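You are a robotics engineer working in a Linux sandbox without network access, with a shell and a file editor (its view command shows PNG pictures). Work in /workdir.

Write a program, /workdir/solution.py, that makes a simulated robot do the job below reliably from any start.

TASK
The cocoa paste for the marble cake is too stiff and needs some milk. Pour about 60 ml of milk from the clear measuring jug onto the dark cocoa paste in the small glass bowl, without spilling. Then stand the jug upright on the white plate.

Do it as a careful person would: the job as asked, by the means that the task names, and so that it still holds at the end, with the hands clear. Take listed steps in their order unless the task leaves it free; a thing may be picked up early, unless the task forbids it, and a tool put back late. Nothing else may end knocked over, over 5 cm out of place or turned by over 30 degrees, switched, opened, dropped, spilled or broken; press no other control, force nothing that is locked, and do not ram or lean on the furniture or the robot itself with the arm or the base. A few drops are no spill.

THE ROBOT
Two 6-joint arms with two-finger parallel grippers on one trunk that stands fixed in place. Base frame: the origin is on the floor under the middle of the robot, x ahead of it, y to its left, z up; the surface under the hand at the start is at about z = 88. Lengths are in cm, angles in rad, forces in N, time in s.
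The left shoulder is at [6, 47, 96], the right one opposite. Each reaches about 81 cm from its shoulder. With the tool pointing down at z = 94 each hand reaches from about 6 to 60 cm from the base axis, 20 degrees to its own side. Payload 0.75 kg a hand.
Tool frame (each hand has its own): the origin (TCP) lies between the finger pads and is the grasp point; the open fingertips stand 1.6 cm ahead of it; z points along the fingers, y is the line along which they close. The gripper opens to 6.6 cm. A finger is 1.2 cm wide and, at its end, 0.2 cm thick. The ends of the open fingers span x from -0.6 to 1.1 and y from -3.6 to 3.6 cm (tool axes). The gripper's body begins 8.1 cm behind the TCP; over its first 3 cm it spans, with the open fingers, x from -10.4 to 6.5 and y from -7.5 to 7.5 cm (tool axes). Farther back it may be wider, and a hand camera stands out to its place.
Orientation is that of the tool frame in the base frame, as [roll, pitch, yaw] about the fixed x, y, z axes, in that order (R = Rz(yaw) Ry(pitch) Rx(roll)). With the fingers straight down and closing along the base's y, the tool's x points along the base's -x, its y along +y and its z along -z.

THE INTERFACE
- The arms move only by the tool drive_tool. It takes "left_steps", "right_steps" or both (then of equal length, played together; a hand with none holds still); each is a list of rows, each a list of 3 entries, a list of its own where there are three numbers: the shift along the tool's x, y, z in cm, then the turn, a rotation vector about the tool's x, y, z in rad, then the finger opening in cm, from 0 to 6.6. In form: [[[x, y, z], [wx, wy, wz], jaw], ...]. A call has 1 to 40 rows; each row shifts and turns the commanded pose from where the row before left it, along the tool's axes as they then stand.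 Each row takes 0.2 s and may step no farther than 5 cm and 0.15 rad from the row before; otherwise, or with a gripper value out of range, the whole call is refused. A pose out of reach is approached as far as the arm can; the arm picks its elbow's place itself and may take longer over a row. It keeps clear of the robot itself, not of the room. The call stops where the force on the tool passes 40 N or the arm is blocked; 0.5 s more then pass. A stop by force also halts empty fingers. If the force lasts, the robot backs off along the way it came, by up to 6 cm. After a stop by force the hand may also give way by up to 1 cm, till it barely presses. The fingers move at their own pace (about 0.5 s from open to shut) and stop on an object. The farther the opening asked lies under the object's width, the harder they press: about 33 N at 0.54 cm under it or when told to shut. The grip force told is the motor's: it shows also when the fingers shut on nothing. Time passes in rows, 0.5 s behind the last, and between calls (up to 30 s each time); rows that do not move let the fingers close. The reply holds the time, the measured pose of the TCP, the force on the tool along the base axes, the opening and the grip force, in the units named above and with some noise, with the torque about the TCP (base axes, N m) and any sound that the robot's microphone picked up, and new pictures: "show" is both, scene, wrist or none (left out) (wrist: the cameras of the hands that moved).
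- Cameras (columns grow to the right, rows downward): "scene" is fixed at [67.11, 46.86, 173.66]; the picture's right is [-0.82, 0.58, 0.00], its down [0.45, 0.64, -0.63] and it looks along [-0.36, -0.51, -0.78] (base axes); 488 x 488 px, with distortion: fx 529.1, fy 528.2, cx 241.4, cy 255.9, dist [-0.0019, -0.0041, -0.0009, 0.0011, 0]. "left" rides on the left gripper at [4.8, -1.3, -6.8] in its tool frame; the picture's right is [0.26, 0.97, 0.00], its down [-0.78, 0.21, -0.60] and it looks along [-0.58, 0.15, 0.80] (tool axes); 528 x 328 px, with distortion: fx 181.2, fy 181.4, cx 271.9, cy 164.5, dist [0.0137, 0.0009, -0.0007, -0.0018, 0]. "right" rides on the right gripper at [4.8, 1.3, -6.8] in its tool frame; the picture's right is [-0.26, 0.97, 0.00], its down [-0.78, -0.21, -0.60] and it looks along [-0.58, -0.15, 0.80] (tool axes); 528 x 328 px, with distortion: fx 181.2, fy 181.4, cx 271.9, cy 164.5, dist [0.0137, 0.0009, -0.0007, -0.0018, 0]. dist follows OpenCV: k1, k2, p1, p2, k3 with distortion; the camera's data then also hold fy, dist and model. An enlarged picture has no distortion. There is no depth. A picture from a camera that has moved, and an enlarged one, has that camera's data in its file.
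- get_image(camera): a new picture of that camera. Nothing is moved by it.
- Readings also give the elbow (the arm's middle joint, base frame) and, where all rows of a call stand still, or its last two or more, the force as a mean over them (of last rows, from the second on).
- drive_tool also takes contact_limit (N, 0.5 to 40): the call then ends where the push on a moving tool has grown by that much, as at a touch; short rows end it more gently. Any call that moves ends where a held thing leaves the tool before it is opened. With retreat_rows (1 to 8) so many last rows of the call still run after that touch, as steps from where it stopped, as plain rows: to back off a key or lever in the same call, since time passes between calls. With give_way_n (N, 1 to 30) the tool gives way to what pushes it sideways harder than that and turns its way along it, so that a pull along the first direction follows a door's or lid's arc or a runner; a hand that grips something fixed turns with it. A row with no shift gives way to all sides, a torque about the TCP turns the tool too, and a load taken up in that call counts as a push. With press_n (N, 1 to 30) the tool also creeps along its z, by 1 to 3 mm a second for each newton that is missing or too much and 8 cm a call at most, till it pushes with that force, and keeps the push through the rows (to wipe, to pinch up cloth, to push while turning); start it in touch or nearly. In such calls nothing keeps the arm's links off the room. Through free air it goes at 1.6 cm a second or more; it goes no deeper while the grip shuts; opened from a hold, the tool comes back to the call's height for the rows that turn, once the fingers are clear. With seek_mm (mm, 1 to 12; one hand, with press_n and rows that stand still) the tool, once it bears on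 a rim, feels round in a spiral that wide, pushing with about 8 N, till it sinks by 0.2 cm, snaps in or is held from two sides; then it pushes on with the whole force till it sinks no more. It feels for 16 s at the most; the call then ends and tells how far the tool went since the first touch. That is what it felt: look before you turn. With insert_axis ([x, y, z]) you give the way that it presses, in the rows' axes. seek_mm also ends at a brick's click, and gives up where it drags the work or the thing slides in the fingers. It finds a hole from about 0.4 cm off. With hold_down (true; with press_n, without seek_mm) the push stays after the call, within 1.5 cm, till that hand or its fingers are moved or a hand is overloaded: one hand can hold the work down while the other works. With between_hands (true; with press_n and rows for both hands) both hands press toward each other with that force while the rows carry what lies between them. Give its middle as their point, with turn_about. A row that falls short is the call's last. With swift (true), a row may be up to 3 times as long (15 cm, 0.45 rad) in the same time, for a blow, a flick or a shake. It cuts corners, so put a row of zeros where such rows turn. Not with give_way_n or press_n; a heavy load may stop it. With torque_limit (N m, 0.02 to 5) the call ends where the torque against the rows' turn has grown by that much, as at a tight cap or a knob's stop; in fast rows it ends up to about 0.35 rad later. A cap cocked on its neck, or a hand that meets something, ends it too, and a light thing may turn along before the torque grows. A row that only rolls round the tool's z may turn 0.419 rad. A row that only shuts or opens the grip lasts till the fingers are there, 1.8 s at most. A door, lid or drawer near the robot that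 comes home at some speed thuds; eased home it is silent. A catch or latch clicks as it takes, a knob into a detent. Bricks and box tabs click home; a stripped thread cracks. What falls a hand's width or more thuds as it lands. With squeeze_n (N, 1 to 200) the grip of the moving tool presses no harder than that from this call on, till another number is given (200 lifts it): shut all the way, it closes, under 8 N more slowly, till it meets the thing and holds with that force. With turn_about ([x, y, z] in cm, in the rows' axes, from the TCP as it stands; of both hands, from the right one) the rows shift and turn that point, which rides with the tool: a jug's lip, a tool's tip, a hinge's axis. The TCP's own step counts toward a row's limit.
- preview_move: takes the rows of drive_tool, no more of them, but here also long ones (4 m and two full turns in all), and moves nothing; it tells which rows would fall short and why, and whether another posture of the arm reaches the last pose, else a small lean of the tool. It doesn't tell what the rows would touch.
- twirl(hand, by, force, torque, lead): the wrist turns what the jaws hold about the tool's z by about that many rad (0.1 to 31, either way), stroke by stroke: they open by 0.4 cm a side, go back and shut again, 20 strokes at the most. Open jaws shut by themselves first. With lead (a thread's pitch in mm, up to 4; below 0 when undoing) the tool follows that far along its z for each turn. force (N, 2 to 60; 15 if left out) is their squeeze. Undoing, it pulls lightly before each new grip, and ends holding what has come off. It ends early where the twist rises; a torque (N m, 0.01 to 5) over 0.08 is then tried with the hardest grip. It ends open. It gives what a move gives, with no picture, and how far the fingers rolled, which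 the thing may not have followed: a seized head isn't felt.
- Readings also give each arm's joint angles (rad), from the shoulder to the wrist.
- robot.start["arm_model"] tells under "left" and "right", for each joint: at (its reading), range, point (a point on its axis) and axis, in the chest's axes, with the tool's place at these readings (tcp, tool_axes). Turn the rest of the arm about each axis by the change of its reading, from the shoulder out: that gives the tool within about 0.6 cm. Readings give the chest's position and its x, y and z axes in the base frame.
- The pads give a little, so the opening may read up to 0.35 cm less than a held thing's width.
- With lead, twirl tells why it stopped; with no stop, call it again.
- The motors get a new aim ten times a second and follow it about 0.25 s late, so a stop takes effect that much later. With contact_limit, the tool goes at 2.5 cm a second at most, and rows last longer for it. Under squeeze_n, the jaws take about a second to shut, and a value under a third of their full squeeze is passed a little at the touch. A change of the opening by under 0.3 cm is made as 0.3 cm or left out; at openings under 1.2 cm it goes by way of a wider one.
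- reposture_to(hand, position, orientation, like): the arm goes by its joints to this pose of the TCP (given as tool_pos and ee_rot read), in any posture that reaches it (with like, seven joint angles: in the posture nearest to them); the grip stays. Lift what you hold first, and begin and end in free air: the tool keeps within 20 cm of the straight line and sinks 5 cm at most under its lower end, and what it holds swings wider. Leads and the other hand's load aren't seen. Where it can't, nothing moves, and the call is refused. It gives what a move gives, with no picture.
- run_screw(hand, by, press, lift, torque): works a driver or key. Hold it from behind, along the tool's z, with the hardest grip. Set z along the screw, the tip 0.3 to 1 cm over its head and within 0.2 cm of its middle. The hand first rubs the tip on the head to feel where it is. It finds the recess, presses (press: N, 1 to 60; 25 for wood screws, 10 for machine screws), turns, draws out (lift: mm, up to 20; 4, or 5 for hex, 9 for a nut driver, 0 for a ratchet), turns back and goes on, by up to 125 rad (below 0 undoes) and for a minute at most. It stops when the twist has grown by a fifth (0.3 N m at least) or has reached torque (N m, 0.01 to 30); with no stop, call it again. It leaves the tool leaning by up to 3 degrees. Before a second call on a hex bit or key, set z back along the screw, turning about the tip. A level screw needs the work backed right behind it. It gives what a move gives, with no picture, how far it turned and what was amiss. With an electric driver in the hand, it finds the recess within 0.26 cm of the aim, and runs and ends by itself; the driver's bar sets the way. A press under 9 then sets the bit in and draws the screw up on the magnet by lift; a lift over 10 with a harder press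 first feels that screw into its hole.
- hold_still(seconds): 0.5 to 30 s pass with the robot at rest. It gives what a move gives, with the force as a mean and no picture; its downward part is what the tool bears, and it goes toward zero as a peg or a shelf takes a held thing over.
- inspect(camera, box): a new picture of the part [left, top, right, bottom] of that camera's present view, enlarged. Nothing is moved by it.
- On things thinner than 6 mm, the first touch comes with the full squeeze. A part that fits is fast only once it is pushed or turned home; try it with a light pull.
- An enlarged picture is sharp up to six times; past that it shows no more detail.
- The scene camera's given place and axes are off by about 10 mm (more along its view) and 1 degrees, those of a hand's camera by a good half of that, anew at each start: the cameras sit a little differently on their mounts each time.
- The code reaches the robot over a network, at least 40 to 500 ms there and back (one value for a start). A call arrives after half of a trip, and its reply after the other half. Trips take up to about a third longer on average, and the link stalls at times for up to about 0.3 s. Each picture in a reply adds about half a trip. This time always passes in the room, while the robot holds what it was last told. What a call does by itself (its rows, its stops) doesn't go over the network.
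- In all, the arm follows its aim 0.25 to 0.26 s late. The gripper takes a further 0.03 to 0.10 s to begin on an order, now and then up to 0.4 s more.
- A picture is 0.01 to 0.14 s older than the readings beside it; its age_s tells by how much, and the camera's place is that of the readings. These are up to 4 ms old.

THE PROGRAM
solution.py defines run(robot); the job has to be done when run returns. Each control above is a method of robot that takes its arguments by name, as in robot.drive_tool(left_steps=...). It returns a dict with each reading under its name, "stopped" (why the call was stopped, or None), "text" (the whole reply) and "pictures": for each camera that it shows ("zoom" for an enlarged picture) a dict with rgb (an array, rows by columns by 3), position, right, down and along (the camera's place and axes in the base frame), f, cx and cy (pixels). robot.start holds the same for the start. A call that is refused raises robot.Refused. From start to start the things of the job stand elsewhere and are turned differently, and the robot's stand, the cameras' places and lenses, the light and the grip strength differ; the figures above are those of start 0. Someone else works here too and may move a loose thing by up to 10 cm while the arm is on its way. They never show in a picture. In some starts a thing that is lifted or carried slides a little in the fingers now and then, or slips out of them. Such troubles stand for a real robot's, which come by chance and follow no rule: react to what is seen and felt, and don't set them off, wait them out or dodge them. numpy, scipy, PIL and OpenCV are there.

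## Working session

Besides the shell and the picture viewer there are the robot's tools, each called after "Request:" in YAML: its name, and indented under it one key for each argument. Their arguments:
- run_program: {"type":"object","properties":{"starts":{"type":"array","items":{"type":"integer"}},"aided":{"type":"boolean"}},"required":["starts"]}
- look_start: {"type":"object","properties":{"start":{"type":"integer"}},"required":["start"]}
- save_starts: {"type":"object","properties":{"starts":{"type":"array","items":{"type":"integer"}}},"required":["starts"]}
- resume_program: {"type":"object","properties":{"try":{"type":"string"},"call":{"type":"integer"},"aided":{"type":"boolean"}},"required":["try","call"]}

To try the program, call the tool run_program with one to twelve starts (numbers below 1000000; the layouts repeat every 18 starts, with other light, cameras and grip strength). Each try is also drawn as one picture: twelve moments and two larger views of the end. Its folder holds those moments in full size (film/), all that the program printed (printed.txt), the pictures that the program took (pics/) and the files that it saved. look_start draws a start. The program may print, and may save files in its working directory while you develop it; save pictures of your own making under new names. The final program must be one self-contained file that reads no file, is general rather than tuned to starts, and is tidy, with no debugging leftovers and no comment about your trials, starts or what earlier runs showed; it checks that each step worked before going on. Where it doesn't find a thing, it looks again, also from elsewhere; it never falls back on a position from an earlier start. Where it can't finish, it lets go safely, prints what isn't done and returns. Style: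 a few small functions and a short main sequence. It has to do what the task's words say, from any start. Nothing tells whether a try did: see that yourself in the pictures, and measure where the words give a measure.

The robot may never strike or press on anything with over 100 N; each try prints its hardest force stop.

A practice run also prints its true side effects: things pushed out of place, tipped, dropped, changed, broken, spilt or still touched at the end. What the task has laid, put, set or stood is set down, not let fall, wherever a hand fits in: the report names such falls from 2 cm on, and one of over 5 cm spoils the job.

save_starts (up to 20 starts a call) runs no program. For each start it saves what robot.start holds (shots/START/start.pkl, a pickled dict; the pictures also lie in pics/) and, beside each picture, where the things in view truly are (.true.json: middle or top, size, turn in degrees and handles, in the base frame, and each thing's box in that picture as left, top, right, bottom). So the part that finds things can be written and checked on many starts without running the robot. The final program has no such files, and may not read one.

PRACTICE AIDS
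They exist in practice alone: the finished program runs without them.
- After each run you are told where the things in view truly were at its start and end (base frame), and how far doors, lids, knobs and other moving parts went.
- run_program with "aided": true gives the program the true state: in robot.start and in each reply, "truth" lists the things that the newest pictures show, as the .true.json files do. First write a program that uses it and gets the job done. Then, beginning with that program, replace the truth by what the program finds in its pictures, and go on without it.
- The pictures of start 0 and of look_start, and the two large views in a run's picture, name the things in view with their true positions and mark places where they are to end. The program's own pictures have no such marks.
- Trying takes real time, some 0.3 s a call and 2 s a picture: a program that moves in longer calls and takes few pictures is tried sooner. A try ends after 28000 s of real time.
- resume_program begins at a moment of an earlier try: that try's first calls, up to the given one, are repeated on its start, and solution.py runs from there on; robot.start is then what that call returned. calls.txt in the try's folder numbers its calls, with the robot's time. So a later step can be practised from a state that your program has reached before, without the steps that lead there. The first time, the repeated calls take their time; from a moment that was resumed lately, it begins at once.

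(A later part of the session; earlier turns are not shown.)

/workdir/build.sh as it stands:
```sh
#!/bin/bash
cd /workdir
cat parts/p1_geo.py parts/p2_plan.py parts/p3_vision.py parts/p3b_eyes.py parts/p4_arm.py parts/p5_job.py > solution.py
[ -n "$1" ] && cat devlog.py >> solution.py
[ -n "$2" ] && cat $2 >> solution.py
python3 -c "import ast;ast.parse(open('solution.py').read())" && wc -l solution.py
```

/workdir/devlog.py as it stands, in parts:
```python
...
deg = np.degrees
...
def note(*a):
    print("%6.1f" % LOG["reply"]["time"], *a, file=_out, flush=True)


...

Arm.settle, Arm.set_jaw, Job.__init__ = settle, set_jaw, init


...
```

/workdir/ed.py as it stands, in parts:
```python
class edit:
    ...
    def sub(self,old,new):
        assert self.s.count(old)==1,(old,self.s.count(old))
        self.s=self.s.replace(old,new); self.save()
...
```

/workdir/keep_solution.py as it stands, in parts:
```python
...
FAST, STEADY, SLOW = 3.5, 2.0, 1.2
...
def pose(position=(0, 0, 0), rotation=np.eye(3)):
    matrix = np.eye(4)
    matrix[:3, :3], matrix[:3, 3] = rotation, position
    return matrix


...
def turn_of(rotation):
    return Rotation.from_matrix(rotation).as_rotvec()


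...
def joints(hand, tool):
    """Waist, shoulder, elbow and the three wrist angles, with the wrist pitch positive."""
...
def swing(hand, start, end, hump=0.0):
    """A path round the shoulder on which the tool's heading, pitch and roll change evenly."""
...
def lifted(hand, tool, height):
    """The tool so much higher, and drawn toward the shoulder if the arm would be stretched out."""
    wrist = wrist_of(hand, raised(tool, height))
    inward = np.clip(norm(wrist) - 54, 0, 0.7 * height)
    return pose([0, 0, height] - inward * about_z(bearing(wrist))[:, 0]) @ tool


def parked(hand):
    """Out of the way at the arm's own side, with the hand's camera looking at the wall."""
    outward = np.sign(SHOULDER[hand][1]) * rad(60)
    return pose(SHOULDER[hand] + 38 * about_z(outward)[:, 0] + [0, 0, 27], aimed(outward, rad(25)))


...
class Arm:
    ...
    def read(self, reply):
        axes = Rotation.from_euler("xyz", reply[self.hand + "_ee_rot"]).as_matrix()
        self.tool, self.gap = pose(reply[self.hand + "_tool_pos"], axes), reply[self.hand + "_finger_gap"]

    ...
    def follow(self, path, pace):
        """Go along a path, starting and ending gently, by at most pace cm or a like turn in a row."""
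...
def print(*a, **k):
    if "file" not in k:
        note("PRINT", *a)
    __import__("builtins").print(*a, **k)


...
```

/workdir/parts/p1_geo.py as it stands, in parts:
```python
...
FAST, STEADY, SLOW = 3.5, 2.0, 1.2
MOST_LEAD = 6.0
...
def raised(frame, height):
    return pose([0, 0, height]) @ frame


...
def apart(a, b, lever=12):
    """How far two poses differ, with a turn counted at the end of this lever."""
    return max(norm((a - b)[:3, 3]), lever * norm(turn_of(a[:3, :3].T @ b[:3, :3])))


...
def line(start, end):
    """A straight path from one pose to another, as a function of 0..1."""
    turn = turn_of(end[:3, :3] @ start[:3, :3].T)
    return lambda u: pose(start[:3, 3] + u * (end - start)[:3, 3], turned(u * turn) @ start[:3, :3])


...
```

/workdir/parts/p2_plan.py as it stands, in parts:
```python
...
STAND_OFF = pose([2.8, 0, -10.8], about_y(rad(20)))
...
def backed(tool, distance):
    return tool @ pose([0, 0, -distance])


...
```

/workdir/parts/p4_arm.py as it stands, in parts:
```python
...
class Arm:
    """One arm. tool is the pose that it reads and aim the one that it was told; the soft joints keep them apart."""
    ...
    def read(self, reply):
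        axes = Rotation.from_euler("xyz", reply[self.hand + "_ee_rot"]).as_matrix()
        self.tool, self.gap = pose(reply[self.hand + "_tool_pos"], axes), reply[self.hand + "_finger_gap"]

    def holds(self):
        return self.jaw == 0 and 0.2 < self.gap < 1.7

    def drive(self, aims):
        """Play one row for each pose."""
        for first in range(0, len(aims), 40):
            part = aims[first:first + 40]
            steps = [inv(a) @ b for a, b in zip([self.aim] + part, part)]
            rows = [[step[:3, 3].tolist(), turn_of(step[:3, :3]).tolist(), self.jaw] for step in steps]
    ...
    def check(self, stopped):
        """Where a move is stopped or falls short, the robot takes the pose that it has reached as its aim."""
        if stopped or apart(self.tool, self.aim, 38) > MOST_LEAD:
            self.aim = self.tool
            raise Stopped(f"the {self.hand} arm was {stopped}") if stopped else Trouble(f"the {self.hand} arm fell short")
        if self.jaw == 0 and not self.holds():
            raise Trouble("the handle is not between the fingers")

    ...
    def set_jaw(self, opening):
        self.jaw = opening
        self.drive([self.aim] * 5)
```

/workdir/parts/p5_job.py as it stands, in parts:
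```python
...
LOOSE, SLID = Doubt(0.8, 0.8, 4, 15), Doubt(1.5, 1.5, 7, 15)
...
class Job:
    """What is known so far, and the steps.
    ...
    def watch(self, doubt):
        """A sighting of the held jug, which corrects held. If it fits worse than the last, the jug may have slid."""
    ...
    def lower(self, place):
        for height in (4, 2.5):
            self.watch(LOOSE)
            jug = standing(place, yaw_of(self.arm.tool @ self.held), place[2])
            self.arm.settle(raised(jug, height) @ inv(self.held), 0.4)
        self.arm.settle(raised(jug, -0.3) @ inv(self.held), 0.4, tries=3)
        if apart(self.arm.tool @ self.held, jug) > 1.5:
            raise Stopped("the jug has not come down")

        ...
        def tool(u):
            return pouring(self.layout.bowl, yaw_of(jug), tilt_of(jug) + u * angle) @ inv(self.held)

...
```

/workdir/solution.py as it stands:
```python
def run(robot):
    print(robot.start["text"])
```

Request:
resume_program:
  try: "026_start21"
  call: 194

```text
start 21: the program ran to its end; ended at 401 s after 0 calls; force stops 0; side effects: none; picture: runs/027_start21/film.png
truly, at the start (base frame, cm): measuring jug middle [36.0, -6.7, 95.2], turned -3.0 degrees; small glass bowl middle [49.5, -28.8, 92.5], turned -111.0 degrees; side plate middle [64.0, 1.0, 89.0], turned -90.0 degrees; kitchen scale tare button middle [41.6, 59.2, 89.9], slid to -0.0 (shut 0.0, open 0.2); kitchen scale middle [50.0, 65.0, 88.9], turned -88.0 degrees; whisk middle [53.5, 21.0, 90.7], turned -87.0 degrees
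truly, at the end (base frame, cm): measuring jug middle [33.6, 0.5, 95.2], turned -122.0 degrees; small glass bowl middle [49.5, -28.8, 92.5], turned -111.0 degrees; side plate middle [64.0, 1.0, 89.0], turned -90.0 degrees; kitchen scale tare button middle [41.6, 59.2, 89.9], slid to -0.0 (shut 0.0, open 0.2); kitchen scale middle [50.0, 65.0, 88.9], turned -88.0 degrees; oven glove middle [35.6, -91.9, 89.4], turned -86.0 degrees
truly, parts that move: kitchen scale tare button slides from 0 (shut) to 2 (open) mm: -0 at the start, -0 to -0 on the way, -0 at the end; baking cupboard drawer slides from 0 (shut) to 475 (open) mm: 0 at the start, 0 to 0 on the way, 0 at the end
time: 400.7
left_tool_pos: [32.94, 79.12, 113.78]
left_ee_rot: [-2.852, 1.086, -2.013]
left_contact_force: [7.9, 10.1, 1.0]
left_ft_torque: [0.29, -0.23, 0.09]
left_finger_gap: 3.61
left_finger_force: 0.0
left_joint angles: [-0.923, -0.384, 0.0, 2.065, 0.293, 0.37, -0.18]
left_elbow: [2.61, 42.5, 126.01]
right_tool_pos: [25.03, -80.32, 122.34]
right_ee_rot: [3.109, 1.113, 2.069]
right_contact_force: [0.8, -0.2, 0.1]
right_ft_torque: [-0.02, 0.03, -0.01]
right_finger_gap: 3.63
right_finger_force: 0.1
right_joint angles: [-1.066, -0.494, 0.0, 1.866, 0.045, 0.656, -0.033]
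right_elbow: [1.7, -39.2, 125.19]
left joints allow a turn about the tool's z of: [2.793, -3.142]
chest position: [0.02, 0.0, 96.0]
chest axes: [[1.0, 0.0, 0.0], [0.0, 1.0, 0.0], [0.0, 0.0, 1.0]]
```

Request:
resume_program:
  try: "026_start21"
  call: 193

```text
start 21: the program ran to its end; ended at 392 s after 0 calls; force stops 0; side effects: none; picture: runs/028_start21/film.png
truly, at the start (base frame, cm): measuring jug middle [36.0, -6.7, 95.2], turned -3.0 degrees; small glass bowl middle [49.5, -28.8, 92.5], turned -111.0 degrees; side plate middle [64.0, 1.0, 89.0], turned -90.0 degrees; kitchen scale tare button middle [41.6, 59.2, 89.9], slid to -0.0 (shut 0.0, open 0.2); kitchen scale middle [50.0, 65.0, 88.9], turned -88.0 degrees; whisk middle [53.5, 21.0, 90.7], turned -87.0 degrees
truly, at the end (base frame, cm): measuring jug middle [33.6, 0.5, 95.2], turned -122.0 degrees; small glass bowl middle [49.5, -28.8, 92.5], turned -111.0 degrees; side plate middle [64.0, 1.0, 89.0], turned -90.0 degrees; oven glove middle [35.6, -91.9, 89.4], turned -86.0 degrees; baking cupboard drawer middle [48.6, -15.0, 75.8], slid to 0.0 (shut 0.0, open 47.5)
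truly, parts that move: kitchen scale tare button slides from 0 (shut) to 2 (open) mm: -0 at the start, -0 to -0 on the way, -0 at the end; baking cupboard drawer slides from 0 (shut) to 475 (open) mm: 0 at the start, 0 to 0 on the way, 0 at the end
time: 391.9
left_tool_pos: [20.3, -0.91, 106.71]
left_ee_rot: [2.983, 1.197, 2.433]
left_contact_force: [2.5, 1.2, -8.8]
left_ft_torque: [-0.14, 0.11, -0.46]
left_finger_gap: 3.61
left_finger_force: 0.0
left_joint angles: [1.616, 0.152, 0.0, 1.789, -1.36, 0.997, 1.721]
left_elbow: [5.51, 36.6, 124.81]
right_tool_pos: [25.04, -80.33, 122.32]
right_ee_rot: [3.109, 1.113, 2.069]
right_contact_force: [0.9, -0.3, 0.2]
right_ft_torque: [-0.02, 0.03, -0.01]
right_finger_gap: 3.63
right_finger_force: 0.1
right_joint angles: [-1.066, -0.492, 0.0, 1.866, 0.045, 0.656, -0.033]
right_elbow: [1.7, -39.2, 125.19]
left joints allow a turn about the tool's z of: [4.712, -1.222]
chest position: [0.02, 0.0, 96.0]
chest axes: [[1.0, 0.0, 0.0], [0.0, 1.0, 0.0], [0.0, 0.0, 1.0]]
```

```bash
cd /workdir && cp keep_solution.py solution.py && cat > t31.py <<'E'
import numpy as np
src="".join(open("parts/%s.py"%p).read() for p in ("p1_geo","p2_plan","p3_vision","p3b_eyes","p4_arm","p5_job"))
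exec(src)
np.set_printoptions(precision=2,suppress=True,linewidth=200)
def P(p,r): return pose(p,Rotation.from_euler("xyz",r).as_matrix())
a=P([20.3,-0.91,106.71],[2.983,1.197,2.433]); b=P([32.94,79.12,113.78],[-2.852,1.086,-2.013])
print(joints("left",a),joints("left",b),joints("left",parked("left")),parked("left")[:3,3])
class A(Arm):
    def __init__(s): s.hand="left"
    def drive(s,aims):
        print(len(aims))
        for i,t in enumerate(aims):
            if i%3==0 or i>36: print(i,t[:3,3],joints("left",t), "%.1f %.1f"%(norm((t-b)[:3,3]),np.degrees(norm(turn_of(t[:3,:3].T@b[:3,:3])))))
for down in (0,):
    A().follow(swing("left",a,lifted("left",parked("left"),down)),FAST)
E
python3 t31.py
```

```text
[-1.62  0.15  1.79  1.36  1.   -1.72] [ 0.92 -0.39  2.07 -0.3   0.37  0.19] [ 1.05 -0.51  1.87  0.    0.65 -0.  ] [ 25.    79.91 123.  ]
48
0 [ 20.43  -0.87 106.73] [-1.61  0.15  1.79  1.36  1.   -1.72] 81.3 82.5
3 [ 22.28  -0.19 106.99] [-1.57  0.14  1.8   1.36  0.98 -1.71] 80.3 81.0
6 [ 25.99   1.43 107.52] [-1.48  0.11  1.81  1.35  0.95 -1.69] 78.3 78.0
9 [ 31.05   4.3  108.3 ] [-1.36  0.07  1.83  1.35  0.91 -1.65] 75.0 73.7
12 [ 36.82   8.74 109.28] [-1.2   0.03  1.85  1.33  0.85 -1.6 ] 70.6 68.1
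15 [ 42.53  14.93 110.44] [-1.01 -0.02  1.87  1.3   0.79 -1.54] 65.0 61.7
18 [ 47.38  22.8  111.73] [-0.79 -0.08  1.89  1.25  0.72 -1.45] 58.2 54.4
21 [ 50.63  31.99 113.14] [-0.56 -0.14  1.91  1.17  0.66 -1.33] 50.3 46.6
24 [ 51.79  41.88 114.61] [-0.32 -0.21  1.92  1.05  0.59 -1.17] 41.7 38.4
27 [ 50.66  51.66 116.12] [-0.08 -0.27  1.92  0.89  0.55 -0.98] 32.8 30.2
30 [ 47.46  60.52 117.62] [ 0.17 -0.33  1.92  0.69  0.52 -0.75] 23.9 22.1
33 [ 42.76  67.83 119.06] [ 0.4  -0.38  1.91  0.49  0.52 -0.53] 15.9 14.9
36 [ 37.37  73.25 120.39] [ 0.62 -0.43  1.9   0.31  0.55 -0.33] 9.9 9.6
37 [ 35.58  74.64 120.79] [ 0.69 -0.44  1.9   0.25  0.56 -0.27] 8.7 8.7
38 [ 33.84  75.82 121.17] [ 0.75 -0.46  1.89  0.21  0.57 -0.22] 8.1 8.3
39 [ 32.19  76.82 121.52] [ 0.81 -0.47  1.89  0.16  0.58 -0.17] 8.1 8.4
40 [ 30.65  77.64 121.84] [ 0.86 -0.48  1.89  0.12  0.6  -0.13] 8.5 8.9
41 [ 29.25  78.31 122.13] [ 0.91 -0.49  1.88  0.09  0.61 -0.1 ] 9.2 9.7
42 [ 28.02  78.84 122.39] [ 0.95 -0.49  1.88  0.06  0.62 -0.07] 9.9 10.5
43 [ 26.97  79.25 122.6 ] [ 0.98 -0.5   1.87  0.04  0.63 -0.04] 10.6 11.2
44 [ 26.13  79.55 122.77] [ 1.01 -0.51  1.87  0.02  0.64 -0.02] 11.3 11.9
45 [ 25.51  79.75 122.9 ] [ 1.03 -0.51  1.87  0.01  0.65 -0.01] 11.8 12.4
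46 [ 25.13  79.87 122.97] [ 1.04 -0.51  1.87  0.    0.65 -0.  ] 12.1 12.8
47 [ 25.    79.91 123.  ] [ 1.05 -0.51  1.87 -0.    0.65 -0.  ] 12.2 12.9
```

```bash
cd /workdir; cat > solution.py <<'E'
def run(robot):
    print(robot.start["text"][:400])
    r = robot.preview_move(left_steps=[[[0,0,0],[0,0,0],3.6]])
    print({k:v for k,v in r.items() if k!="pictures"})
    r = robot.preview_move(left_steps=[[[0,0,100],[0,0,0],3.6]])
    print({k:v for k,v in r.items() if k!="pictures"})
    for k in range(3):
        r = robot.drive_tool(left_steps=[[[0,0,0],[0,0,0],0.0]]*5)
        print(r["text"][:330])
    r = robot.drive_tool(left_steps=[[[0,0,0],[0,0,0],3.6]]*5)
    print(r["text"][:330])
    r = robot.drive_tool(left_steps=[[[0,0,0],[0,0,0],3.6]]*5)
    print(r["text"][:330])
E
```

```text
(no output)
```

Request:
resume_program:
  try: "026_start21"
  call: 188

```text
start 21: the program ran to its end; ended at 391 s after 7 calls; force stops 0; side effects: none; picture: runs/029_start21/film.png
truly, at the start (base frame, cm): measuring jug middle [36.0, -6.7, 95.2], turned -3.0 degrees; small glass bowl middle [49.5, -28.8, 92.5], turned -111.0 degrees; side plate middle [64.0, 1.0, 89.0], turned -90.0 degrees; kitchen scale tare button middle [41.6, 59.2, 89.9], slid to -0.0 (shut 0.0, open 0.2); kitchen scale middle [50.0, 65.0, 88.9], turned -88.0 degrees; whisk middle [53.5, 21.0, 90.7], turned -87.0 degrees
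truly, at the end (base frame, cm): measuring jug middle [33.5, 0.2, 95.2], turned -121.0 degrees; small glass bowl middle [49.5, -28.8, 92.5], turned -111.0 degrees; side plate middle [64.0, 1.0, 89.0], turned -90.0 degrees; baking cupboard drawer middle [48.6, -15.0, 75.8], slid to 0.0 (shut 0.0, open 47.5); oven glove middle [35.6, -91.9, 89.4], turned -86.0 degrees; bamboo skewer middle [65.7, -22.5, 88.2], turned -90.0 degrees; whisk middle [53.5, 21.0, 90.7], turned -87.0 degrees
truly, parts that move: kitchen scale tare button slides from 0 (shut) to 2 (open) mm: -0 at the start, -0 to -0 on the way, -0 at the end; baking cupboard drawer slides from 0 (shut) to 475 (open) mm: 0 at the start, 0 to 0 on the way, 0 at the end
time: 381.5
left_tool_pos: [30.75, -7.8, 98.77]
left_ee_rot: [2.834, 1.438, 2.303]
left_contact_force: [4.4, -13.6, 16.3]
left_ft_torque: [0.26, 0.09, -0.41]
left_finger_gap: 0.41
left_finger_force: 32.9
left_joint angles: [1.401, 0.553, 0.0, 1.625, -1.901, 0.932, 2.201]
left_elbow: [9.51, 26.5, 118.41]
right_tool_pos: [25.05, -80.34, 122.3]
right_ee_rot: [3.109, 1.113, 2.069]
right_contact_force:
{'stopped': None, 'text': 'every row is in reach', 'every row is in reach': ''}
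{'stopped': None, 'text': 'left hand would fall short: row 1 (row 1: joint 2 at its end (1 is at the shoulder); short by 79.4 cm and 0.0 rad; no clear posture reaches the last pose from here)', 'left hand would fall short': 'row 1 (row 1: joint 2 at its end (1 is at the shoulder); short by 79.4 cm and 0.0 rad; no clear posture reaches the last pose from here)'}
time: 383.5
left_tool_pos: [30.73, -7.79, 98.76]
left_ee_rot: [2.829, 1.438, 2.297]
left_contact_force: [2.4, -14.4, 17.9]
left_mean force: [2.93, -14.87, 17.28]
left_ft_torque: [0.39, 0.34, -0.28]
left_finger_gap: 0.41
left_finger_force: 32.9
left_joint angles: [1.403, 0.553, 0.0, 1.627, -1.901, 0.934, 2.201]
left_elbow: [9.51,
time: 385.2
left_tool_pos: [30.72, -7.77, 98.75]
left_ee_rot: [2.826, 1.438, 2.294]
left_contact_force: [2.8, -13.4, 16.7]
left_mean force: [3.05, -14.54, 16.6]
left_ft_torque: [0.36, 0.22, -0.33]
left_finger_gap: 0.41
left_finger_force: 33.1
left_joint angles: [1.403, 0.552, 0.0, 1.627, -1.901, 0.934, 2.201]
left_elbow: [9.51, 
time: 386.9
left_tool_pos: [30.71, -7.75, 98.75]
left_ee_rot: [2.821, 1.438, 2.288]
left_contact_force: [3.2, -12.7, 17.1]
left_mean force: [2.64, -13.29, 16.59]
left_ft_torque: [0.35, 0.25, -0.33]
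left_finger_gap: 0.41
left_finger_force: 32.9
left_joint angles: [1.403, 0.552, 0.0, 1.628, -1.901, 0.934, 2.201]
left_elbow: [9.51,
time: 388.8
left_tool_pos: [30.7, -7.77, 98.75]
left_ee_rot: [2.823, 1.438, 2.29]
left_contact_force: [-0.5, 3.6, 0.0]
left_mean force: [-0.33, 4.02, 0.1]
left_ft_torque: [0.05, -0.04, -0.08]
left_finger_gap: 3.61
left_finger_force: 0.1
left_joint angles: [1.403, 0.552, 0.0, 1.628, -1.901, 0.934, 2.201]
left_elbow: [9.51, 26.5, 
time: 390.5
left_tool_pos: [30.7, -7.77, 98.76]
left_ee_rot: [2.824, 1.438, 2.292]
left_contact_force: [-0.3, 3.5, 0.9]
left_mean force: [-0.46, 3.36, 0.31]
left_ft_torque: [0.02, -0.04, -0.09]
left_finger_gap: 3.61
left_finger_force: 0.1
left_joint angles: [1.403, 0.552, 0.0, 1.627, -1.901, 0.934, 2.201]
left_elbow: [9.51, 26.5
```

```bash
cd /workdir && cat parts/p1_geo.py > solution.py && cat >> solution.py <<'E'
import re
np.set_printoptions(precision=2, suppress=True, linewidth=200)
def probe(robot, name, jaw):
    out=[]
    for v in ([0,0,150],[0,150,0],[0,-150,0],[-150,0,0],[150,0,0]):
        t=robot.preview_move(left_steps=[[v,[0,0,0],jaw]])["text"]
        out.append(re.findall(r"short by ([\d.]+) cm and ([\d.]+)",t))
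    print(name, out)
def show(r):
    print("   ", r["left_tool_pos"], r["left_ee_rot"], r["left_contact_force"], r["left_finger_gap"], r["stopped"])
def run(robot):
    show(robot.start)
    probe(robot,"pressed",0.0)
    show(robot.drive_tool(left_steps=[[[0,0,0],[0,0,0],0.0]]*5))
    probe(robot,"pressed",0.0)
    show(robot.drive_tool(left_steps=[[[0,0,0],[0,0,0],3.6]]*5))
    probe(robot,"opened",3.6)
    show(robot.drive_tool(left_steps=[[[0,0,0],[0,0,0],0.0]]*5))
    probe(robot,"shut",0.0)
    for d in (0.3, 0.8, 1.5, -1.0, -2.0):
        show(robot.drive_tool(left_steps=[[[d/3,0,0],[0,0,0],0.0]]*3))
        probe(robot,"pushed %.1f"%d,0.0)
        show(robot.drive_tool(left_steps=[[[0,0,0],[0,0,0],3.6]]*5))
        probe(robot,"opened",3.6)
        show(robot.drive_tool(left_steps=[[[0,0,0],[0,0,0],0.0]]*5))
        probe(robot,"shut",0.0)
E
```

```text
(no output)
```

Request:
resume_program:
  try: "026_start21"
  call: 188

```text
start 21: the program ran to its end; ended at 429 s after 113 calls; force stops 0; side effects: jug is still touched; picture: runs/030_start21/film.png
truly, at the start (base frame, cm): measuring jug middle [36.0, -6.7, 95.2], turned -3.0 degrees; small glass bowl middle [49.5, -28.8, 92.5], turned -111.0 degrees; side plate middle [64.0, 1.0, 89.0], turned -90.0 degrees; kitchen scale tare button middle [41.6, 59.2, 89.9], slid to -0.0 (shut 0.0, open 0.2); kitchen scale middle [50.0, 65.0, 88.9], turned -88.0 degrees; whisk middle [53.5, 21.0, 90.7], turned -87.0 degrees
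truly, at the end (base frame, cm): measuring jug middle [33.9, 1.0, 95.3], turned -124.0 degrees; small glass bowl middle [49.5, -28.8, 92.5], turned -111.0 degrees; side plate middle [64.0, 1.0, 89.0], turned -90.0 degrees; baking cupboard drawer middle [48.6, -15.0, 75.8], slid to 0.0 (shut 0.0, open 47.5); oven glove middle [35.6, -91.9, 89.4], turned -86.0 degrees; whisk middle [53.5, 21.0, 90.7], turned -87.0 degrees; bamboo skewer middle [65.7, -22.5, 88.2], turned -90.0 degrees
truly, parts that move: kitchen scale tare button slides from 0 (shut) to 2 (open) mm: -0 at the start, -0 to -0 on the way, -0 at the end; baking cupboard drawer slides from 0 (shut) to 475 (open) mm: 0 at the start, 0 to 0 on the way, 0 at the end
 '0.035')], [('130.4', '0.0')], [('110.5', '0.0')], [('140.7', '0.0')]]
    [30.4, -7.74, 98.84] [2.745, 1.509, 2.187] [-0.5, 4.3, 1.0] 0.41 None
shut [[('129.4', '0.0')], [('119.2', '0.035')], [('130.4', '0.0')], [('110.5', '0.0')], [('140.7', '0.0')]]
    [30.27, -7.88, 98.92] [0.503, 1.539, -0.086] [-1.6, -8.7, 24.1] 0.44 None
pushed 0.8 [[('129.5', '0.0')], [('119.2', '0.035')], [('130.5', '0.0')], [('109.7', '0.0')], [('141.6', '0.0')]]
    [30.25, -7.85, 98.91] [0.597, 1.535, 0.007] [-0.3, -2.2, -0.3] 3.61 None
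opened [[('129.5', '0.0')], [('123.2', '0.017')], [('129.8', '0.0')], [('104.6', '0.0')], [('142.9', '0.0')]]
    [30.26, -7.84, 98.9] [0.586, 1.534, -0.002] [0.3, -1.2, 0.3] 0.41 None
shut [[('129.5', '0.0')], [('123.2', '0.017')], [('129.8', '0.0')], [('104.6', '0.0')], [('142.9', '0.0')]]
    [29.98, -8.07, 98.85] [0.099, 1.428, -0.52] [-3.1, -1.9, 33.1] 0.44 None
pushed 1.5 [[('130.0', '0.0')], [('123.2', '0.017')], [('130.4', '0.0')], [('103.1', '0.0')], [('144.4', '0.0')]]
    [30.78, -7.09, 93.57] [0.122, 1.52, -0.467] [-1.7, -3.8, 3.1] 3.61 None
opened [[('130.0', '0.0')], [('123.2', '0.017')], [('130.4', '0.0')], [('103.1', '0.0')], [('144.4', '0.0')]]
    [30.96, -7.04, 93.52] [0.215, 1.517, -0.377] [0.1, -2.5, 5.0] 0.37 None
shut [[('130.0', '0.0')], [('123.2', '0.017')], [('130.4', '0.0')], [('103.1', '0.0')], [('144.4', '0.0')]]
    [30.97, -7.04, 93.46] [0.417, 1.517, -0.176] [3.4, -14.3, -4.1] 0.37 None
pushed -1.0 [[('129.6', '0.0')], [('123.2', '0.017')], [('129.9', '0.0')], [('104.1', '0.0')], [('143.4', '0.0')]]
    [30.99, -6.87, 93.01] [0.611, 1.534, 0.021] [1.9, -9.4, -5.4] 3.56 None
opened [[('129.6', '0.0')], [('123.2', '0.017')], [('129.9', '0.0')], [('104.1', '0.0')], [('143.4', '0.0')]]
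    [30.97, -6.86, 92.98] [0.665, 1.534, 0.073] [1.2, -6.1, -0.2] 0.37 None
shut [[('129.6', '0.0')], [('123.2', '0.017')], [('129.9', '0.0')], [('104.1', '0.0')], [('143.4', '0.0')]]
    [30.96, -6.78, 93.69] [1.0, 1.552, 0.416] [2.9, -13.4, -12.2] 0.37 None
pushed -2.0 [[('129.1', '0.0')], [('123.0', '0.017')], [('129.4', '0.0')], [('106.1', '0.0')], [('141.4', '0.0')]]
    [30.95, -6.82, 94.17] [1.065, 1.538, 0.477] [1.7, -8.0, -7.6] 3.56 None
opened [[('129.1', '0.0')], [('123.0', '0.017')], [('129.4', '0.0')], [('106.1', '0.0')], [('141.4', '0.0')]]
    [30.94, -6.8, 94.21] [1.065, 1.539, 0.478] [2.3, -4.4, -1.3] 0.37 None
shut [[('129.1', '0.0')], [('123.0', '0.017')], [('129.4', '0.0')], [('106.1', '0.0')], [('141.4', '0.0')]]
```

```bash
cd /workdir && cat runs/030_start21/printed.txt | cut -c1-150
```

```text
    [30.75, -7.8, 98.77] [2.834, 1.438, 2.303] [4.4, -13.6, 16.3] 0.41 None
pressed [[('129.4', '0.0')], [('116.0', '0.017')], [('132.1', '0.0')], [('118.6', '0.0')], [('138.5', '0.0')]]
    [30.72, -7.78, 98.76] [2.828, 1.438, 2.295] [2.9, -15.1, 16.9] 0.41 None
pressed [[('129.4', '0.0')], [('116.0', '0.017')], [('132.1', '0.0')], [('118.6', '0.0')], [('138.5', '0.0')]]
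    [30.71, -7.78, 98.75] [2.829, 1.438, 2.297] [-0.8, 4.1, 0.3] 3.61 None
opened [[('129.4', '0.0')], [('117.8', '0.017')], [('131.1', '0.0')], [('114.9', '0.0')], [('139.7', '0.0')]]
    [30.73, -7.77, 98.76] [2.857, 1.44, 2.327] [0.2, -3.4, 0.6] 0.41 None
shut [[('129.4', '0.0')], [('117.8', '0.017')], [('131.1', '0.0')], [('114.9', '0.0')], [('139.7', '0.0')]]
    [30.4, -7.76, 98.86] [2.775, 1.51, 2.215] [2.8, -13.9, 19.8] 0.41 None
pushed 0.3 [[('129.4', '0.0')], [('117.9', '0.017')], [('131.1', '0.0')], [('114.5', '0.0')], [('139.9', '0.0')]]
    [30.38, -7.75, 98.84] [2.736, 1.51, 2.177] [0.7, -1.3, 0.8] 3.61 None
opened [[('129.4', '0.0')], [('119.2', '0.035')], [('130.4', '0.0')], [('110.5', '0.0')], [('140.7', '0.0')]]
    [30.4, -7.74, 98.84] [2.745, 1.509, 2.187] [-0.5, 4.3, 1.0] 0.41 None
shut [[('129.4', '0.0')], [('119.2', '0.035')], [('130.4', '0.0')], [('110.5', '0.0')], [('140.7', '0.0')]]
    [30.27, -7.88, 98.92] [0.503, 1.539, -0.086] [-1.6, -8.7, 24.1] 0.44 None
pushed 0.8 [[('129.5', '0.0')], [('119.2', '0.035')], [('130.5', '0.0')], [('109.7', '0.0')], [('141.6', '0.0')]]
    [30.25, -7.85, 98.91] [0.597, 1.535, 0.007] [-0.3, -2.2, -0.3] 3.61 None
opened [[('129.5', '0.0')], [('123.2', '0.017')], [('129.8', '0.0')], [('104.6', '0.0')], [('142.9', '0.0')]]
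    [30.26, -7.84, 98.9] [0.586, 1.534, -0.002] [0.3, -1.2, 0.3] 0.41 None
shut [[('129.5', '0.0')], [('123.2', '0.017')], [('129.8', '0.0')], [('104.6', '0.0')], [('142.9', '0.0')]]
    [29.98, -8.07, 98.85] [0.099, 1.428, -0.52] [-3.1, -1.9, 33.1] 0.44 None
pushed 1.5 [[('130.0', '0.0')], [('123.2', '0.017')], [('130.4', '0.0')], [('103.1', '0.0')], [('144.4', '0.0')]]
    [30.78, -7.09, 93.57] [0.122, 1.52, -0.467] [-1.7, -3.8, 3.1] 3.61 None
opened [[('130.0', '0.0')], [('123.2', '0.017')], [('130.4', '0.0')], [('103.1', '0.0')], [('144.4', '0.0')]]
    [30.96, -7.04, 93.52] [0.215, 1.517, -0.377] [0.1, -2.5, 5.0] 0.37 None
shut [[('130.0', '0.0')], [('123.2', '0.017')], [('130.4', '0.0')], [('103.1', '0.0')], [('144.4', '0.0')]]
    [30.97, -7.04, 93.46] [0.417, 1.517, -0.176] [3.4, -14.3, -4.1] 0.37 None
pushed -1.0 [[('129.6', '0.0')], [('123.2', '0.017')], [('129.9', '0.0')], [('104.1', '0.0')], [('143.4', '0.0')]]
    [30.99, -6.87, 93.01] [0.611, 1.534, 0.021] [1.9, -9.4, -5.4] 3.56 None
opened [[('129.6', '0.0')], [('123.2', '0.017')], [('129.9', '0.0')], [('104.1', '0.0')], [('143.4', '0.0')]]
    [30.97, -6.86, 92.98] [0.665, 1.534, 0.073] [1.2, -6.1, -0.2] 0.37 None
shut [[('129.6', '0.0')], [('123.2', '0.017')], [('129.9', '0.0')], [('104.1', '0.0')], [('143.4', '0.0')]]
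    [30.96, -6.78, 93.69] [1.0, 1.552, 0.416] [2.9, -13.4, -12.2] 0.37 None
pushed -2.0 [[('129.1', '0.0')], [('123.0', '0.017')], [('129.4', '0.0')], [('106.1', '0.0')], [('141.4', '0.0')]]
    [30.95, -6.82, 94.17] [1.065, 1.538, 0.477] [1.7, -8.0, -7.6] 3.56 None
opened [[('129.1', '0.0')], [('123.0', '0.017')], [('129.4', '0.0')], [('106.1', '0.0')], [('141.4', '0.0')]]
    [30.94, -6.8, 94.21] [1.065, 1.539, 0.478] [2.3, -4.4, -1.3] 0.37 None
shut [[('129.1', '0.0')], [('123.0', '0.017')], [('129.4', '0.0')], [('106.1', '0.0')], [('141.4', '0.0')]]
```

```bash
cd /workdir && cat parts/p1_geo.py parts/p2_plan.py parts/p4_arm.py > solution.py && cat >> solution.py <<'E'
import re
np.set_printoptions(precision=2, suppress=True, linewidth=200)
def probe(robot, name, jaw):
    out=[]
    for v in ([0,0,150],[0,150,0],[0,-150,0],[-150,0,0],[150,0,0]):
        t=robot.preview_move(left_steps=[[v,[0,0,0],jaw]])["text"]
        out.append(re.findall(r"short by ([\d.]+) cm",t)[0])
    print(name, out)
def show(r):
    print("   ", r["time"], r["left_tool_pos"], r["left_ee_rot"], r["left_contact_force"], r["left_finger_gap"], r["stopped"])
    return r
def run(robot):
    show(robot.start)
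    probe(robot,"pressed",0.0)
    r=show(robot.drive_tool(left_steps=[[[0,0,0],[0,0,0],3.6]]*5))
    probe(robot,"opened",3.6)
    arm=Arm(robot,"left"); arm.jaw=3.6; arm.read(r); arm.aim=arm.tool
    r=show(robot.reposture_to(hand="left",position=r["left_tool_pos"],orientation=r["left_ee_rot"],like=r["left_joint angles"]))
    print(r["text"])
    probe(robot,"repostured",3.6)
    t=arm.tool
    for goal in backed(t,0.3),backed(t,4.5),t@STAND_OFF,raised(t@STAND_OFF,8):
        arm.follow(line(arm.aim,goal),SLOW)
        print((arm.tool-arm.aim)[:3,3],np.degrees(turn_of(arm.tool[:3,:3]@arm.aim[:3,:3].T)))
    arm.follow(swing("left",arm.aim,parked("left")),FAST)
    print((arm.tool-arm.aim)[:3,3],np.degrees(turn_of(arm.tool[:3,:3]@arm.aim[:3,:3].T)))
E
```

```text
(no output)
```

Request:
resume_program:
  try: "026_start21"
  call: 188

```text
start 21: the program ran to its end; ended at 408 s after 23 calls; force stops 0; side effects: none; picture: runs/031_start21/film.png
truly, at the start (base frame, cm): measuring jug middle [36.0, -6.7, 95.2], turned -3.0 degrees; small glass bowl middle [49.5, -28.8, 92.5], turned -111.0 degrees; side plate middle [64.0, 1.0, 89.0], turned -90.0 degrees; kitchen scale tare button middle [41.6, 59.2, 89.9], slid to -0.0 (shut 0.0, open 0.2); kitchen scale middle [50.0, 65.0, 88.9], turned -88.0 degrees; whisk middle [53.5, 21.0, 90.7], turned -87.0 degrees
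truly, at the end (base frame, cm): measuring jug middle [33.7, 0.3, 95.2], turned -122.0 degrees; small glass bowl middle [49.5, -28.8, 92.5], turned -111.0 degrees; side plate middle [64.0, 1.0, 89.0], turned -90.0 degrees; oven glove middle [35.6, -91.9, 89.4], turned -86.0 degrees
truly, parts that move: kitchen scale tare button slides from 0 (shut) to 2 (open) mm: -0 at the start, -0 to -0 on the way, -0 at the end; baking cupboard drawer slides from 0 (shut) to 475 (open) mm: 0 at the start, 0 to 0 on the way, 0 at the end
    381.5 [30.75, -7.8, 98.77] [2.834, 1.438, 2.303] [4.4, -13.6, 16.3] 0.41 None
pressed ['129.4', '116.0', '132.1', '118.6', '138.5']
    384.3 [30.72, -7.81, 98.76] [2.84, 1.438, 2.307] [-0.9, 3.2, 0.5] 3.61 None
opened ['129.4', '117.9', '131.1', '114.8', '139.7']
    386.1 [30.72, -7.8, 98.46] [2.836, 1.433, 2.306] [-0.2, -1.8, 4.1] 3.61 None
time: 386.1
left_tool_pos: [30.72, -7.8, 98.46]
left_ee_rot: [2.836, 1.433, 2.306]
left_contact_force: [-0.2, -1.8, 4.1]
left_ft_torque: [-0.03, -0.17, 0.13]
left_finger_gap: 3.61
left_finger_force: 0.0
left_joint angles: [1.403, 0.559, 0.0, 1.625, -1.897, 0.934, 2.201]
left_elbow: [9.47, 26.4, 118.3]
right_tool_pos: [25.04, -80.33, 122.31]
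right_ee_rot: [3.109, 1.113, 2.069]
right_contact_force: [0.6, -0.7, 0.0]
right_ft_torque: [-0.03, -0.02, 0.01]
right_finger_gap: 3.63
right_finger_force: 0.0
right_joint angles: [-1.066, -0.492, 0.0, 1.866, 0.045, 0.656, -0.033]
right_elbow: [1.69, -39.21, 125.2]
chest position: [0.02, 0.0, 96.0]
chest axes: [[1.0, 0.0, 0.0], [0.0, 1.0, 0.0], [0.0, 0.0, 1.0]]
repostured ['129.8', '116.7', '132.0', '118.9', '137.0']
[ 0.17 -0.07 -0.62] [0.55 0.24 0.1 ]
[ 0.08 -0.25 -2.45] [ 2.59  0.4  -0.04]
[ 0.18  0.02 -1.88] [2.03 0.09 0.23]
[-0.02 -0.09 -2.53] [ 2.7   0.29 -0.27]
[ 0.24  0.48 -1.52] [-1.57  1.22  0.05]
```

```bash
cd /workdir && grep -n "not before" -B22 -A6 runs/026_start16/dev.txt | cut -c1-210; echo; for s in 38 30 3 7; do grep "watch\|PRINT" runs/026_start$s/dev.txt | grep -B1 "PRINT Try" | cut -c1-200; done
```

```text
87- 273.9   o050 watch [ 19.47 -11.08 102.63] yaw 168.7 tilt 72.6 ml 83.1 g 0.84 w 0.70 moved 0.0 0deg TRUE [25.3, -12.4, 105.6] yaw 170.0 tilt 73 z [95.2, 116.1]
88- 279.8   o051 watch [ 20.81 -11.47 102.18] yaw 167.0 tilt 67.0 ml 78.7 g 0.85 w 0.69 moved 0.1 0deg TRUE [26.3, -12.6, 105.8] yaw 168.0 tilt 67 z [95.0, 116.7]
89- 279.8 PRINT Poured 62 ml.
90- 290.1 carry [34.18 12.41 88.  ] yaw 140.0 tilt 0.0 6.0
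91- 290.1   o052 bowl [ 34.92 -13.89  88.83] 0.76 TRUE [34.3, -14.3, 92.5] yaw 122.0 tilt 0 z [88.0, 97.0]
92- 307.6 put_down [34.18 12.41 88.  ]
93- 307.6   o053 watch [33.49 13.27 92.51] yaw 141.7 tilt 1.9 ml 75.9 g 0.81 w 0.72 moved 1.1 4deg TRUE [32.1, 13.8, 99.4] yaw 142.0 tilt 3 z [91.7, 107.1]
94- 314.2     settle 4 calls, off 0.52 [-0.04  0.09 -0.51] lead [-0.15  0.06  3.42] 2.9deg F [-1.7, -6.4, -5.2] gap 0.56
95- 314.2   o054 watch [33.99 12.46 91.3 ] yaw 141.5 tilt 0.9 ml 76.1 g 0.83 w 0.73 moved 0.2 1deg TRUE [32.5, 13.1, 98.1] yaw 142.0 tilt 2 z [90.6, 105.6]
96- 321.5     settle 4 calls, off 0.39 [ 0.12 -0.03 -0.37] lead [-0.13  0.12  1.04] 0.6deg F [-1.3, -8.0, 1.2] gap 0.49
97- 326.1     settle 3 calls, off 0.67 [-0.15  0.09  0.65] lead [ 0.23 -0.15 -1.29] 2.6deg F [-1.5, 0.2, 9.0] gap 0.49
98- 326.1 withdraw
99- 328.7     jaw right 3.6 gap 3.60 [27.35 18.3  98.02] TRUE [32.9, 12.9, 95.2] yaw 142.0 tilt 0 z [88.0, 102.5]
100- 350.0 look_round
101- 350.0   o055 bowl [ 34.84 -14.04  88.75] 0.86 TRUE [34.3, -14.3, 92.5] yaw 122.0 tilt 0 z [88.0, 97.0]
102- 350.0   o056 plate [64.18 16.05 87.99] 0.75 TRUE [64.0, 16.0, 89.0] yaw -90.0 tilt 0 z [88.0, 90.0]
103- 350.0   o057 fit_st [33.82 11.6  87.59] yaw 139.9 tilt 1.2 ml 79.9 g 0.83 w 0.66 moved 0.3 1deg TRUE [32.9, 12.9, 95.2] yaw 142.0 tilt 0 z [88.0, 102.5]
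104- 350.0 FAKE pitch 10.645158064501533
105- 350.0 pick_up Grip(hand='left', side=1, pitch=np.float64(0.18579305762077866))
106- 364.3   o058 bowl [ 34.84 -14.04  88.75] 0.86 TRUE [34.3, -14.3, 92.5] yaw 122.0 tilt 0 z [88.0, 97.0]
107- 364.3   o059 aim_at [36.03 10.93 87.74] yaw 141.8 tilt 2.4 ml 78.7 g 0.45 w 0.02 moved 2.4 3deg TRUE [32.9, 12.9, 95.2] yaw 142.0 tilt 0 z [88.0, 102.5]
108- 364.3   o060 aim_at [36.02 10.78 87.81] yaw 142.5 tilt 3.1 ml 78.8 g 0.46 w 0.02 moved 2.4 4deg TRUE [32.9, 12.9, 95.2] yaw 142.0 tilt 0 z [88.0, 102.5]
109: 364.3 PRINT Trying again: the jug is not before the hand.
110- 364.3 let_go
111- 364.3 withdraw
112- 368.5     jaw left 3.6 gap 3.57 [ 33.64  26.35 102.49] TRUE [32.9, 12.9, 95.2] yaw 142.0 tilt 0 z [88.0, 102.5]
113- 379.4 look_round
114- 379.4   o061 bowl [ 34.82 -14.06  88.73] 0.86 TRUE [34.3, -14.3, 92.5] yaw 122.0 tilt 0 z [88.0, 97.0]
115- 379.4   o062 plate [64.18 16.05 87.99] 0.75 TRUE [64.0, 16.0, 89.0] yaw -90.0 tilt 0 z [88.0, 90.0]

  65.2   o012 watch [ 47.89 -30.23 104.97] yaw 110.5 tilt 13.3 ml 125.8 g 0.80 w 0.53 moved 1.8 12deg TRUE [49.2, -29.1, 112.3] yaw 110.0 tilt 14 z [103.5, 121.2]
  65.2 PRINT Trying again: the jug has slid in the fingers.
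--
 237.9   o046 watch [61.45  4.36 93.99] yaw -150.7 tilt 11.5 ml 61.1 g 0.86 w 0.51 moved 0.5 11deg TRUE [60.8, 2.4, 100.7] yaw -151.0 tilt 11 z [92.2, 109.2]
 237.9 PRINT Trying again: the jug has slid in the fingers.
--
 336.9   o061 watch [60.73  5.71 94.01] yaw -149.7 tilt 15.2 ml 57.6 g 0.86 w 0.47 moved 1.3 15deg TRUE [60.3, 3.2, 100.9] yaw -150.0 tilt 15 z [92.2, 109.6]
 336.9 PRINT Trying again: the jug has slid in the fingers.
  71.3   o012 watch [42.22 18.28 94.51] yaw 147.5 tilt 20.6 ml 122.4 g 0.77 w 0.71 moved 0.2 20deg TRUE [41.8, 20.3, 101.1] yaw 148.0 tilt 22 z [91.9, 110.4]
  71.3 PRINT Trying again: the jug has slid in the fingers.
--
 265.8   o045 watch [67.94 23.13 98.22] yaw -138.0 tilt 10.1 ml 60.4 g 0.85 w 0.53 moved 0.7 14deg TRUE [67.0, 21.5, 104.7] yaw -137.0 tilt 9 z [96.4, 113.1]
 265.8 PRINT Trying again: the jug has slid in the fingers.
  74.3   o014 watch [ 30.83 -10.82  91.  ] yaw 90.5 tilt 15.9 ml 131.4 g 0.81 w 0.73 moved 1.1 16deg TRUE [32.9, -9.4, 97.8] yaw 90.0 tilt 16 z [88.8, 106.8]
  74.3 PRINT Trying again: the jug has slid in the fingers.
--
 162.9   o029 watch [ 46.91 -30.28 106.79] yaw 106.9 tilt 16.6 ml 124.9 g 0.81 w 0.67 moved 1.0 15deg TRUE [48.5, -27.5, 113.3] yaw 107.0 tilt 18 z [104.1, 122.6]
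 162.9 PRINT Trying again: the jug has slid in the fingers.
--
 245.5   o046 watch [ 46.07 -31.   106.03] yaw 109.5 tilt 14.7 ml 124.2 g 0.42 w 0.56 moved 2.4 13deg TRUE [47.8, -28.0, 112.1] yaw 108.0 tilt 25 z [102.1, 122.0]
 245.5 PRINT Trying again: the jug has slid in the fingers.
  73.2   o015 watch [ 34.18 -18.55 103.92] yaw 177.8 tilt 45.3 ml 119.1 g 0.84 w 0.72 moved 1.1 12deg TRUE [37.6, -17.2, 110.1] yaw 177.0 tilt 46 z [98.0, 122.3]
  73.2 PRINT Trying again: the jug has slid in the fingers.
```

```bash
cd /workdir && cat ed.py && cat > e24.py <<'E'
from ed import edit
e = edit("parts/p4_arm.py")
e.sub('''        self.tool, self.gap = pose(reply[self.hand + "_tool_pos"], axes), reply[self.hand + "_finger_gap"]
''','''        self.tool, self.gap = pose(reply[self.hand + "_tool_pos"], axes), reply[self.hand + "_finger_gap"]
        self.posture = dict(position=reply[self.hand + "_tool_pos"], orientation=reply[self.hand + "_ee_rot"],
                            like=reply[self.hand + "_joint angles"])

    def reset_aim(self):
        """Make the pose that is read the aim: after a stop or a release the robot has shifted its aim by itself."""
        self.aim = self.tool
        with suppress(self.robot.Refused):
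            self.read(self.robot.reposture_to(hand=self.hand, **self.posture))
''')
e.sub('''        """Where a move is stopped or falls short, the robot takes the pose that it has reached as its aim."""
        if stopped or apart(self.tool, self.aim, 38) > MOST_LEAD:
            self.aim = self.tool
''','''        if stopped or apart(self.tool, self.aim, 38) > MOST_LEAD:
            self.reset_aim()
''')
e.sub('''        self.jaw = opening
        self.drive([self.aim] * 5)
''','''        was_shut, self.jaw = self.jaw == 0, opening
        self.drive([self.aim] * 5)
        if was_shut:
            self.reset_aim()
''')
e = edit("parts/p5_job.py")
e.sub('''        for height in (4, 2.5):
            self.watch(LOOSE)
''','''        for height in (4, 2.5):
            with suppress(Moved):
                self.watch(LOOSE)
''')
E
python3 e24.py && ./build.sh dev devfake.py && grep -n "reset_aim" solution.py
```

```text
class edit:
    def __init__(self,path): self.path=path; self.s=open(path).read()
    def save(self): open(self.path,'w').write(self.s)
    def sub(self,old,new):
        assert self.s.count(old)==1,(old,self.s.count(old))
        self.s=self.s.replace(old,new); self.save()
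    def between(self,a,b,new):
        i=self.s.index(a); j=self.s.index(b,i) if b else len(self.s)
        self.s=self.s[:i]+new+self.s[j:]; self.save()
1367 solution.py
756:    def reset_aim(self):
778:            self.reset_aim()
809:            self.reset_aim()
```

```bash
cd /workdir && python3 - <<'E'
from ed import edit
e=edit("devlog.py")
e.sub('''Arm.settle, Arm.set_jaw, Job.__init__ = settle, set_jaw, init
''','''_armcheck = Arm.check


def armcheck(self, stopped):
    if apart(self.tool, self.aim, 38) > 3.5:
        note("    LEAD", self.hand, "%.1f" % apart(self.tool, self.aim, 38), (self.aim - self.tool)[:3, 3], "%.1fdeg" % deg(norm(turn_of(self.aim[:3, :3].T @ self.tool[:3, :3]))), "at", self.tool[:3, 3])
    _armcheck(self, stopped)


Arm.settle, Arm.set_jaw, Job.__init__, Arm.check = settle, set_jaw, init, armcheck
''')
E
./build.sh dev devfake.py
```

```text
1376 solution.py
```

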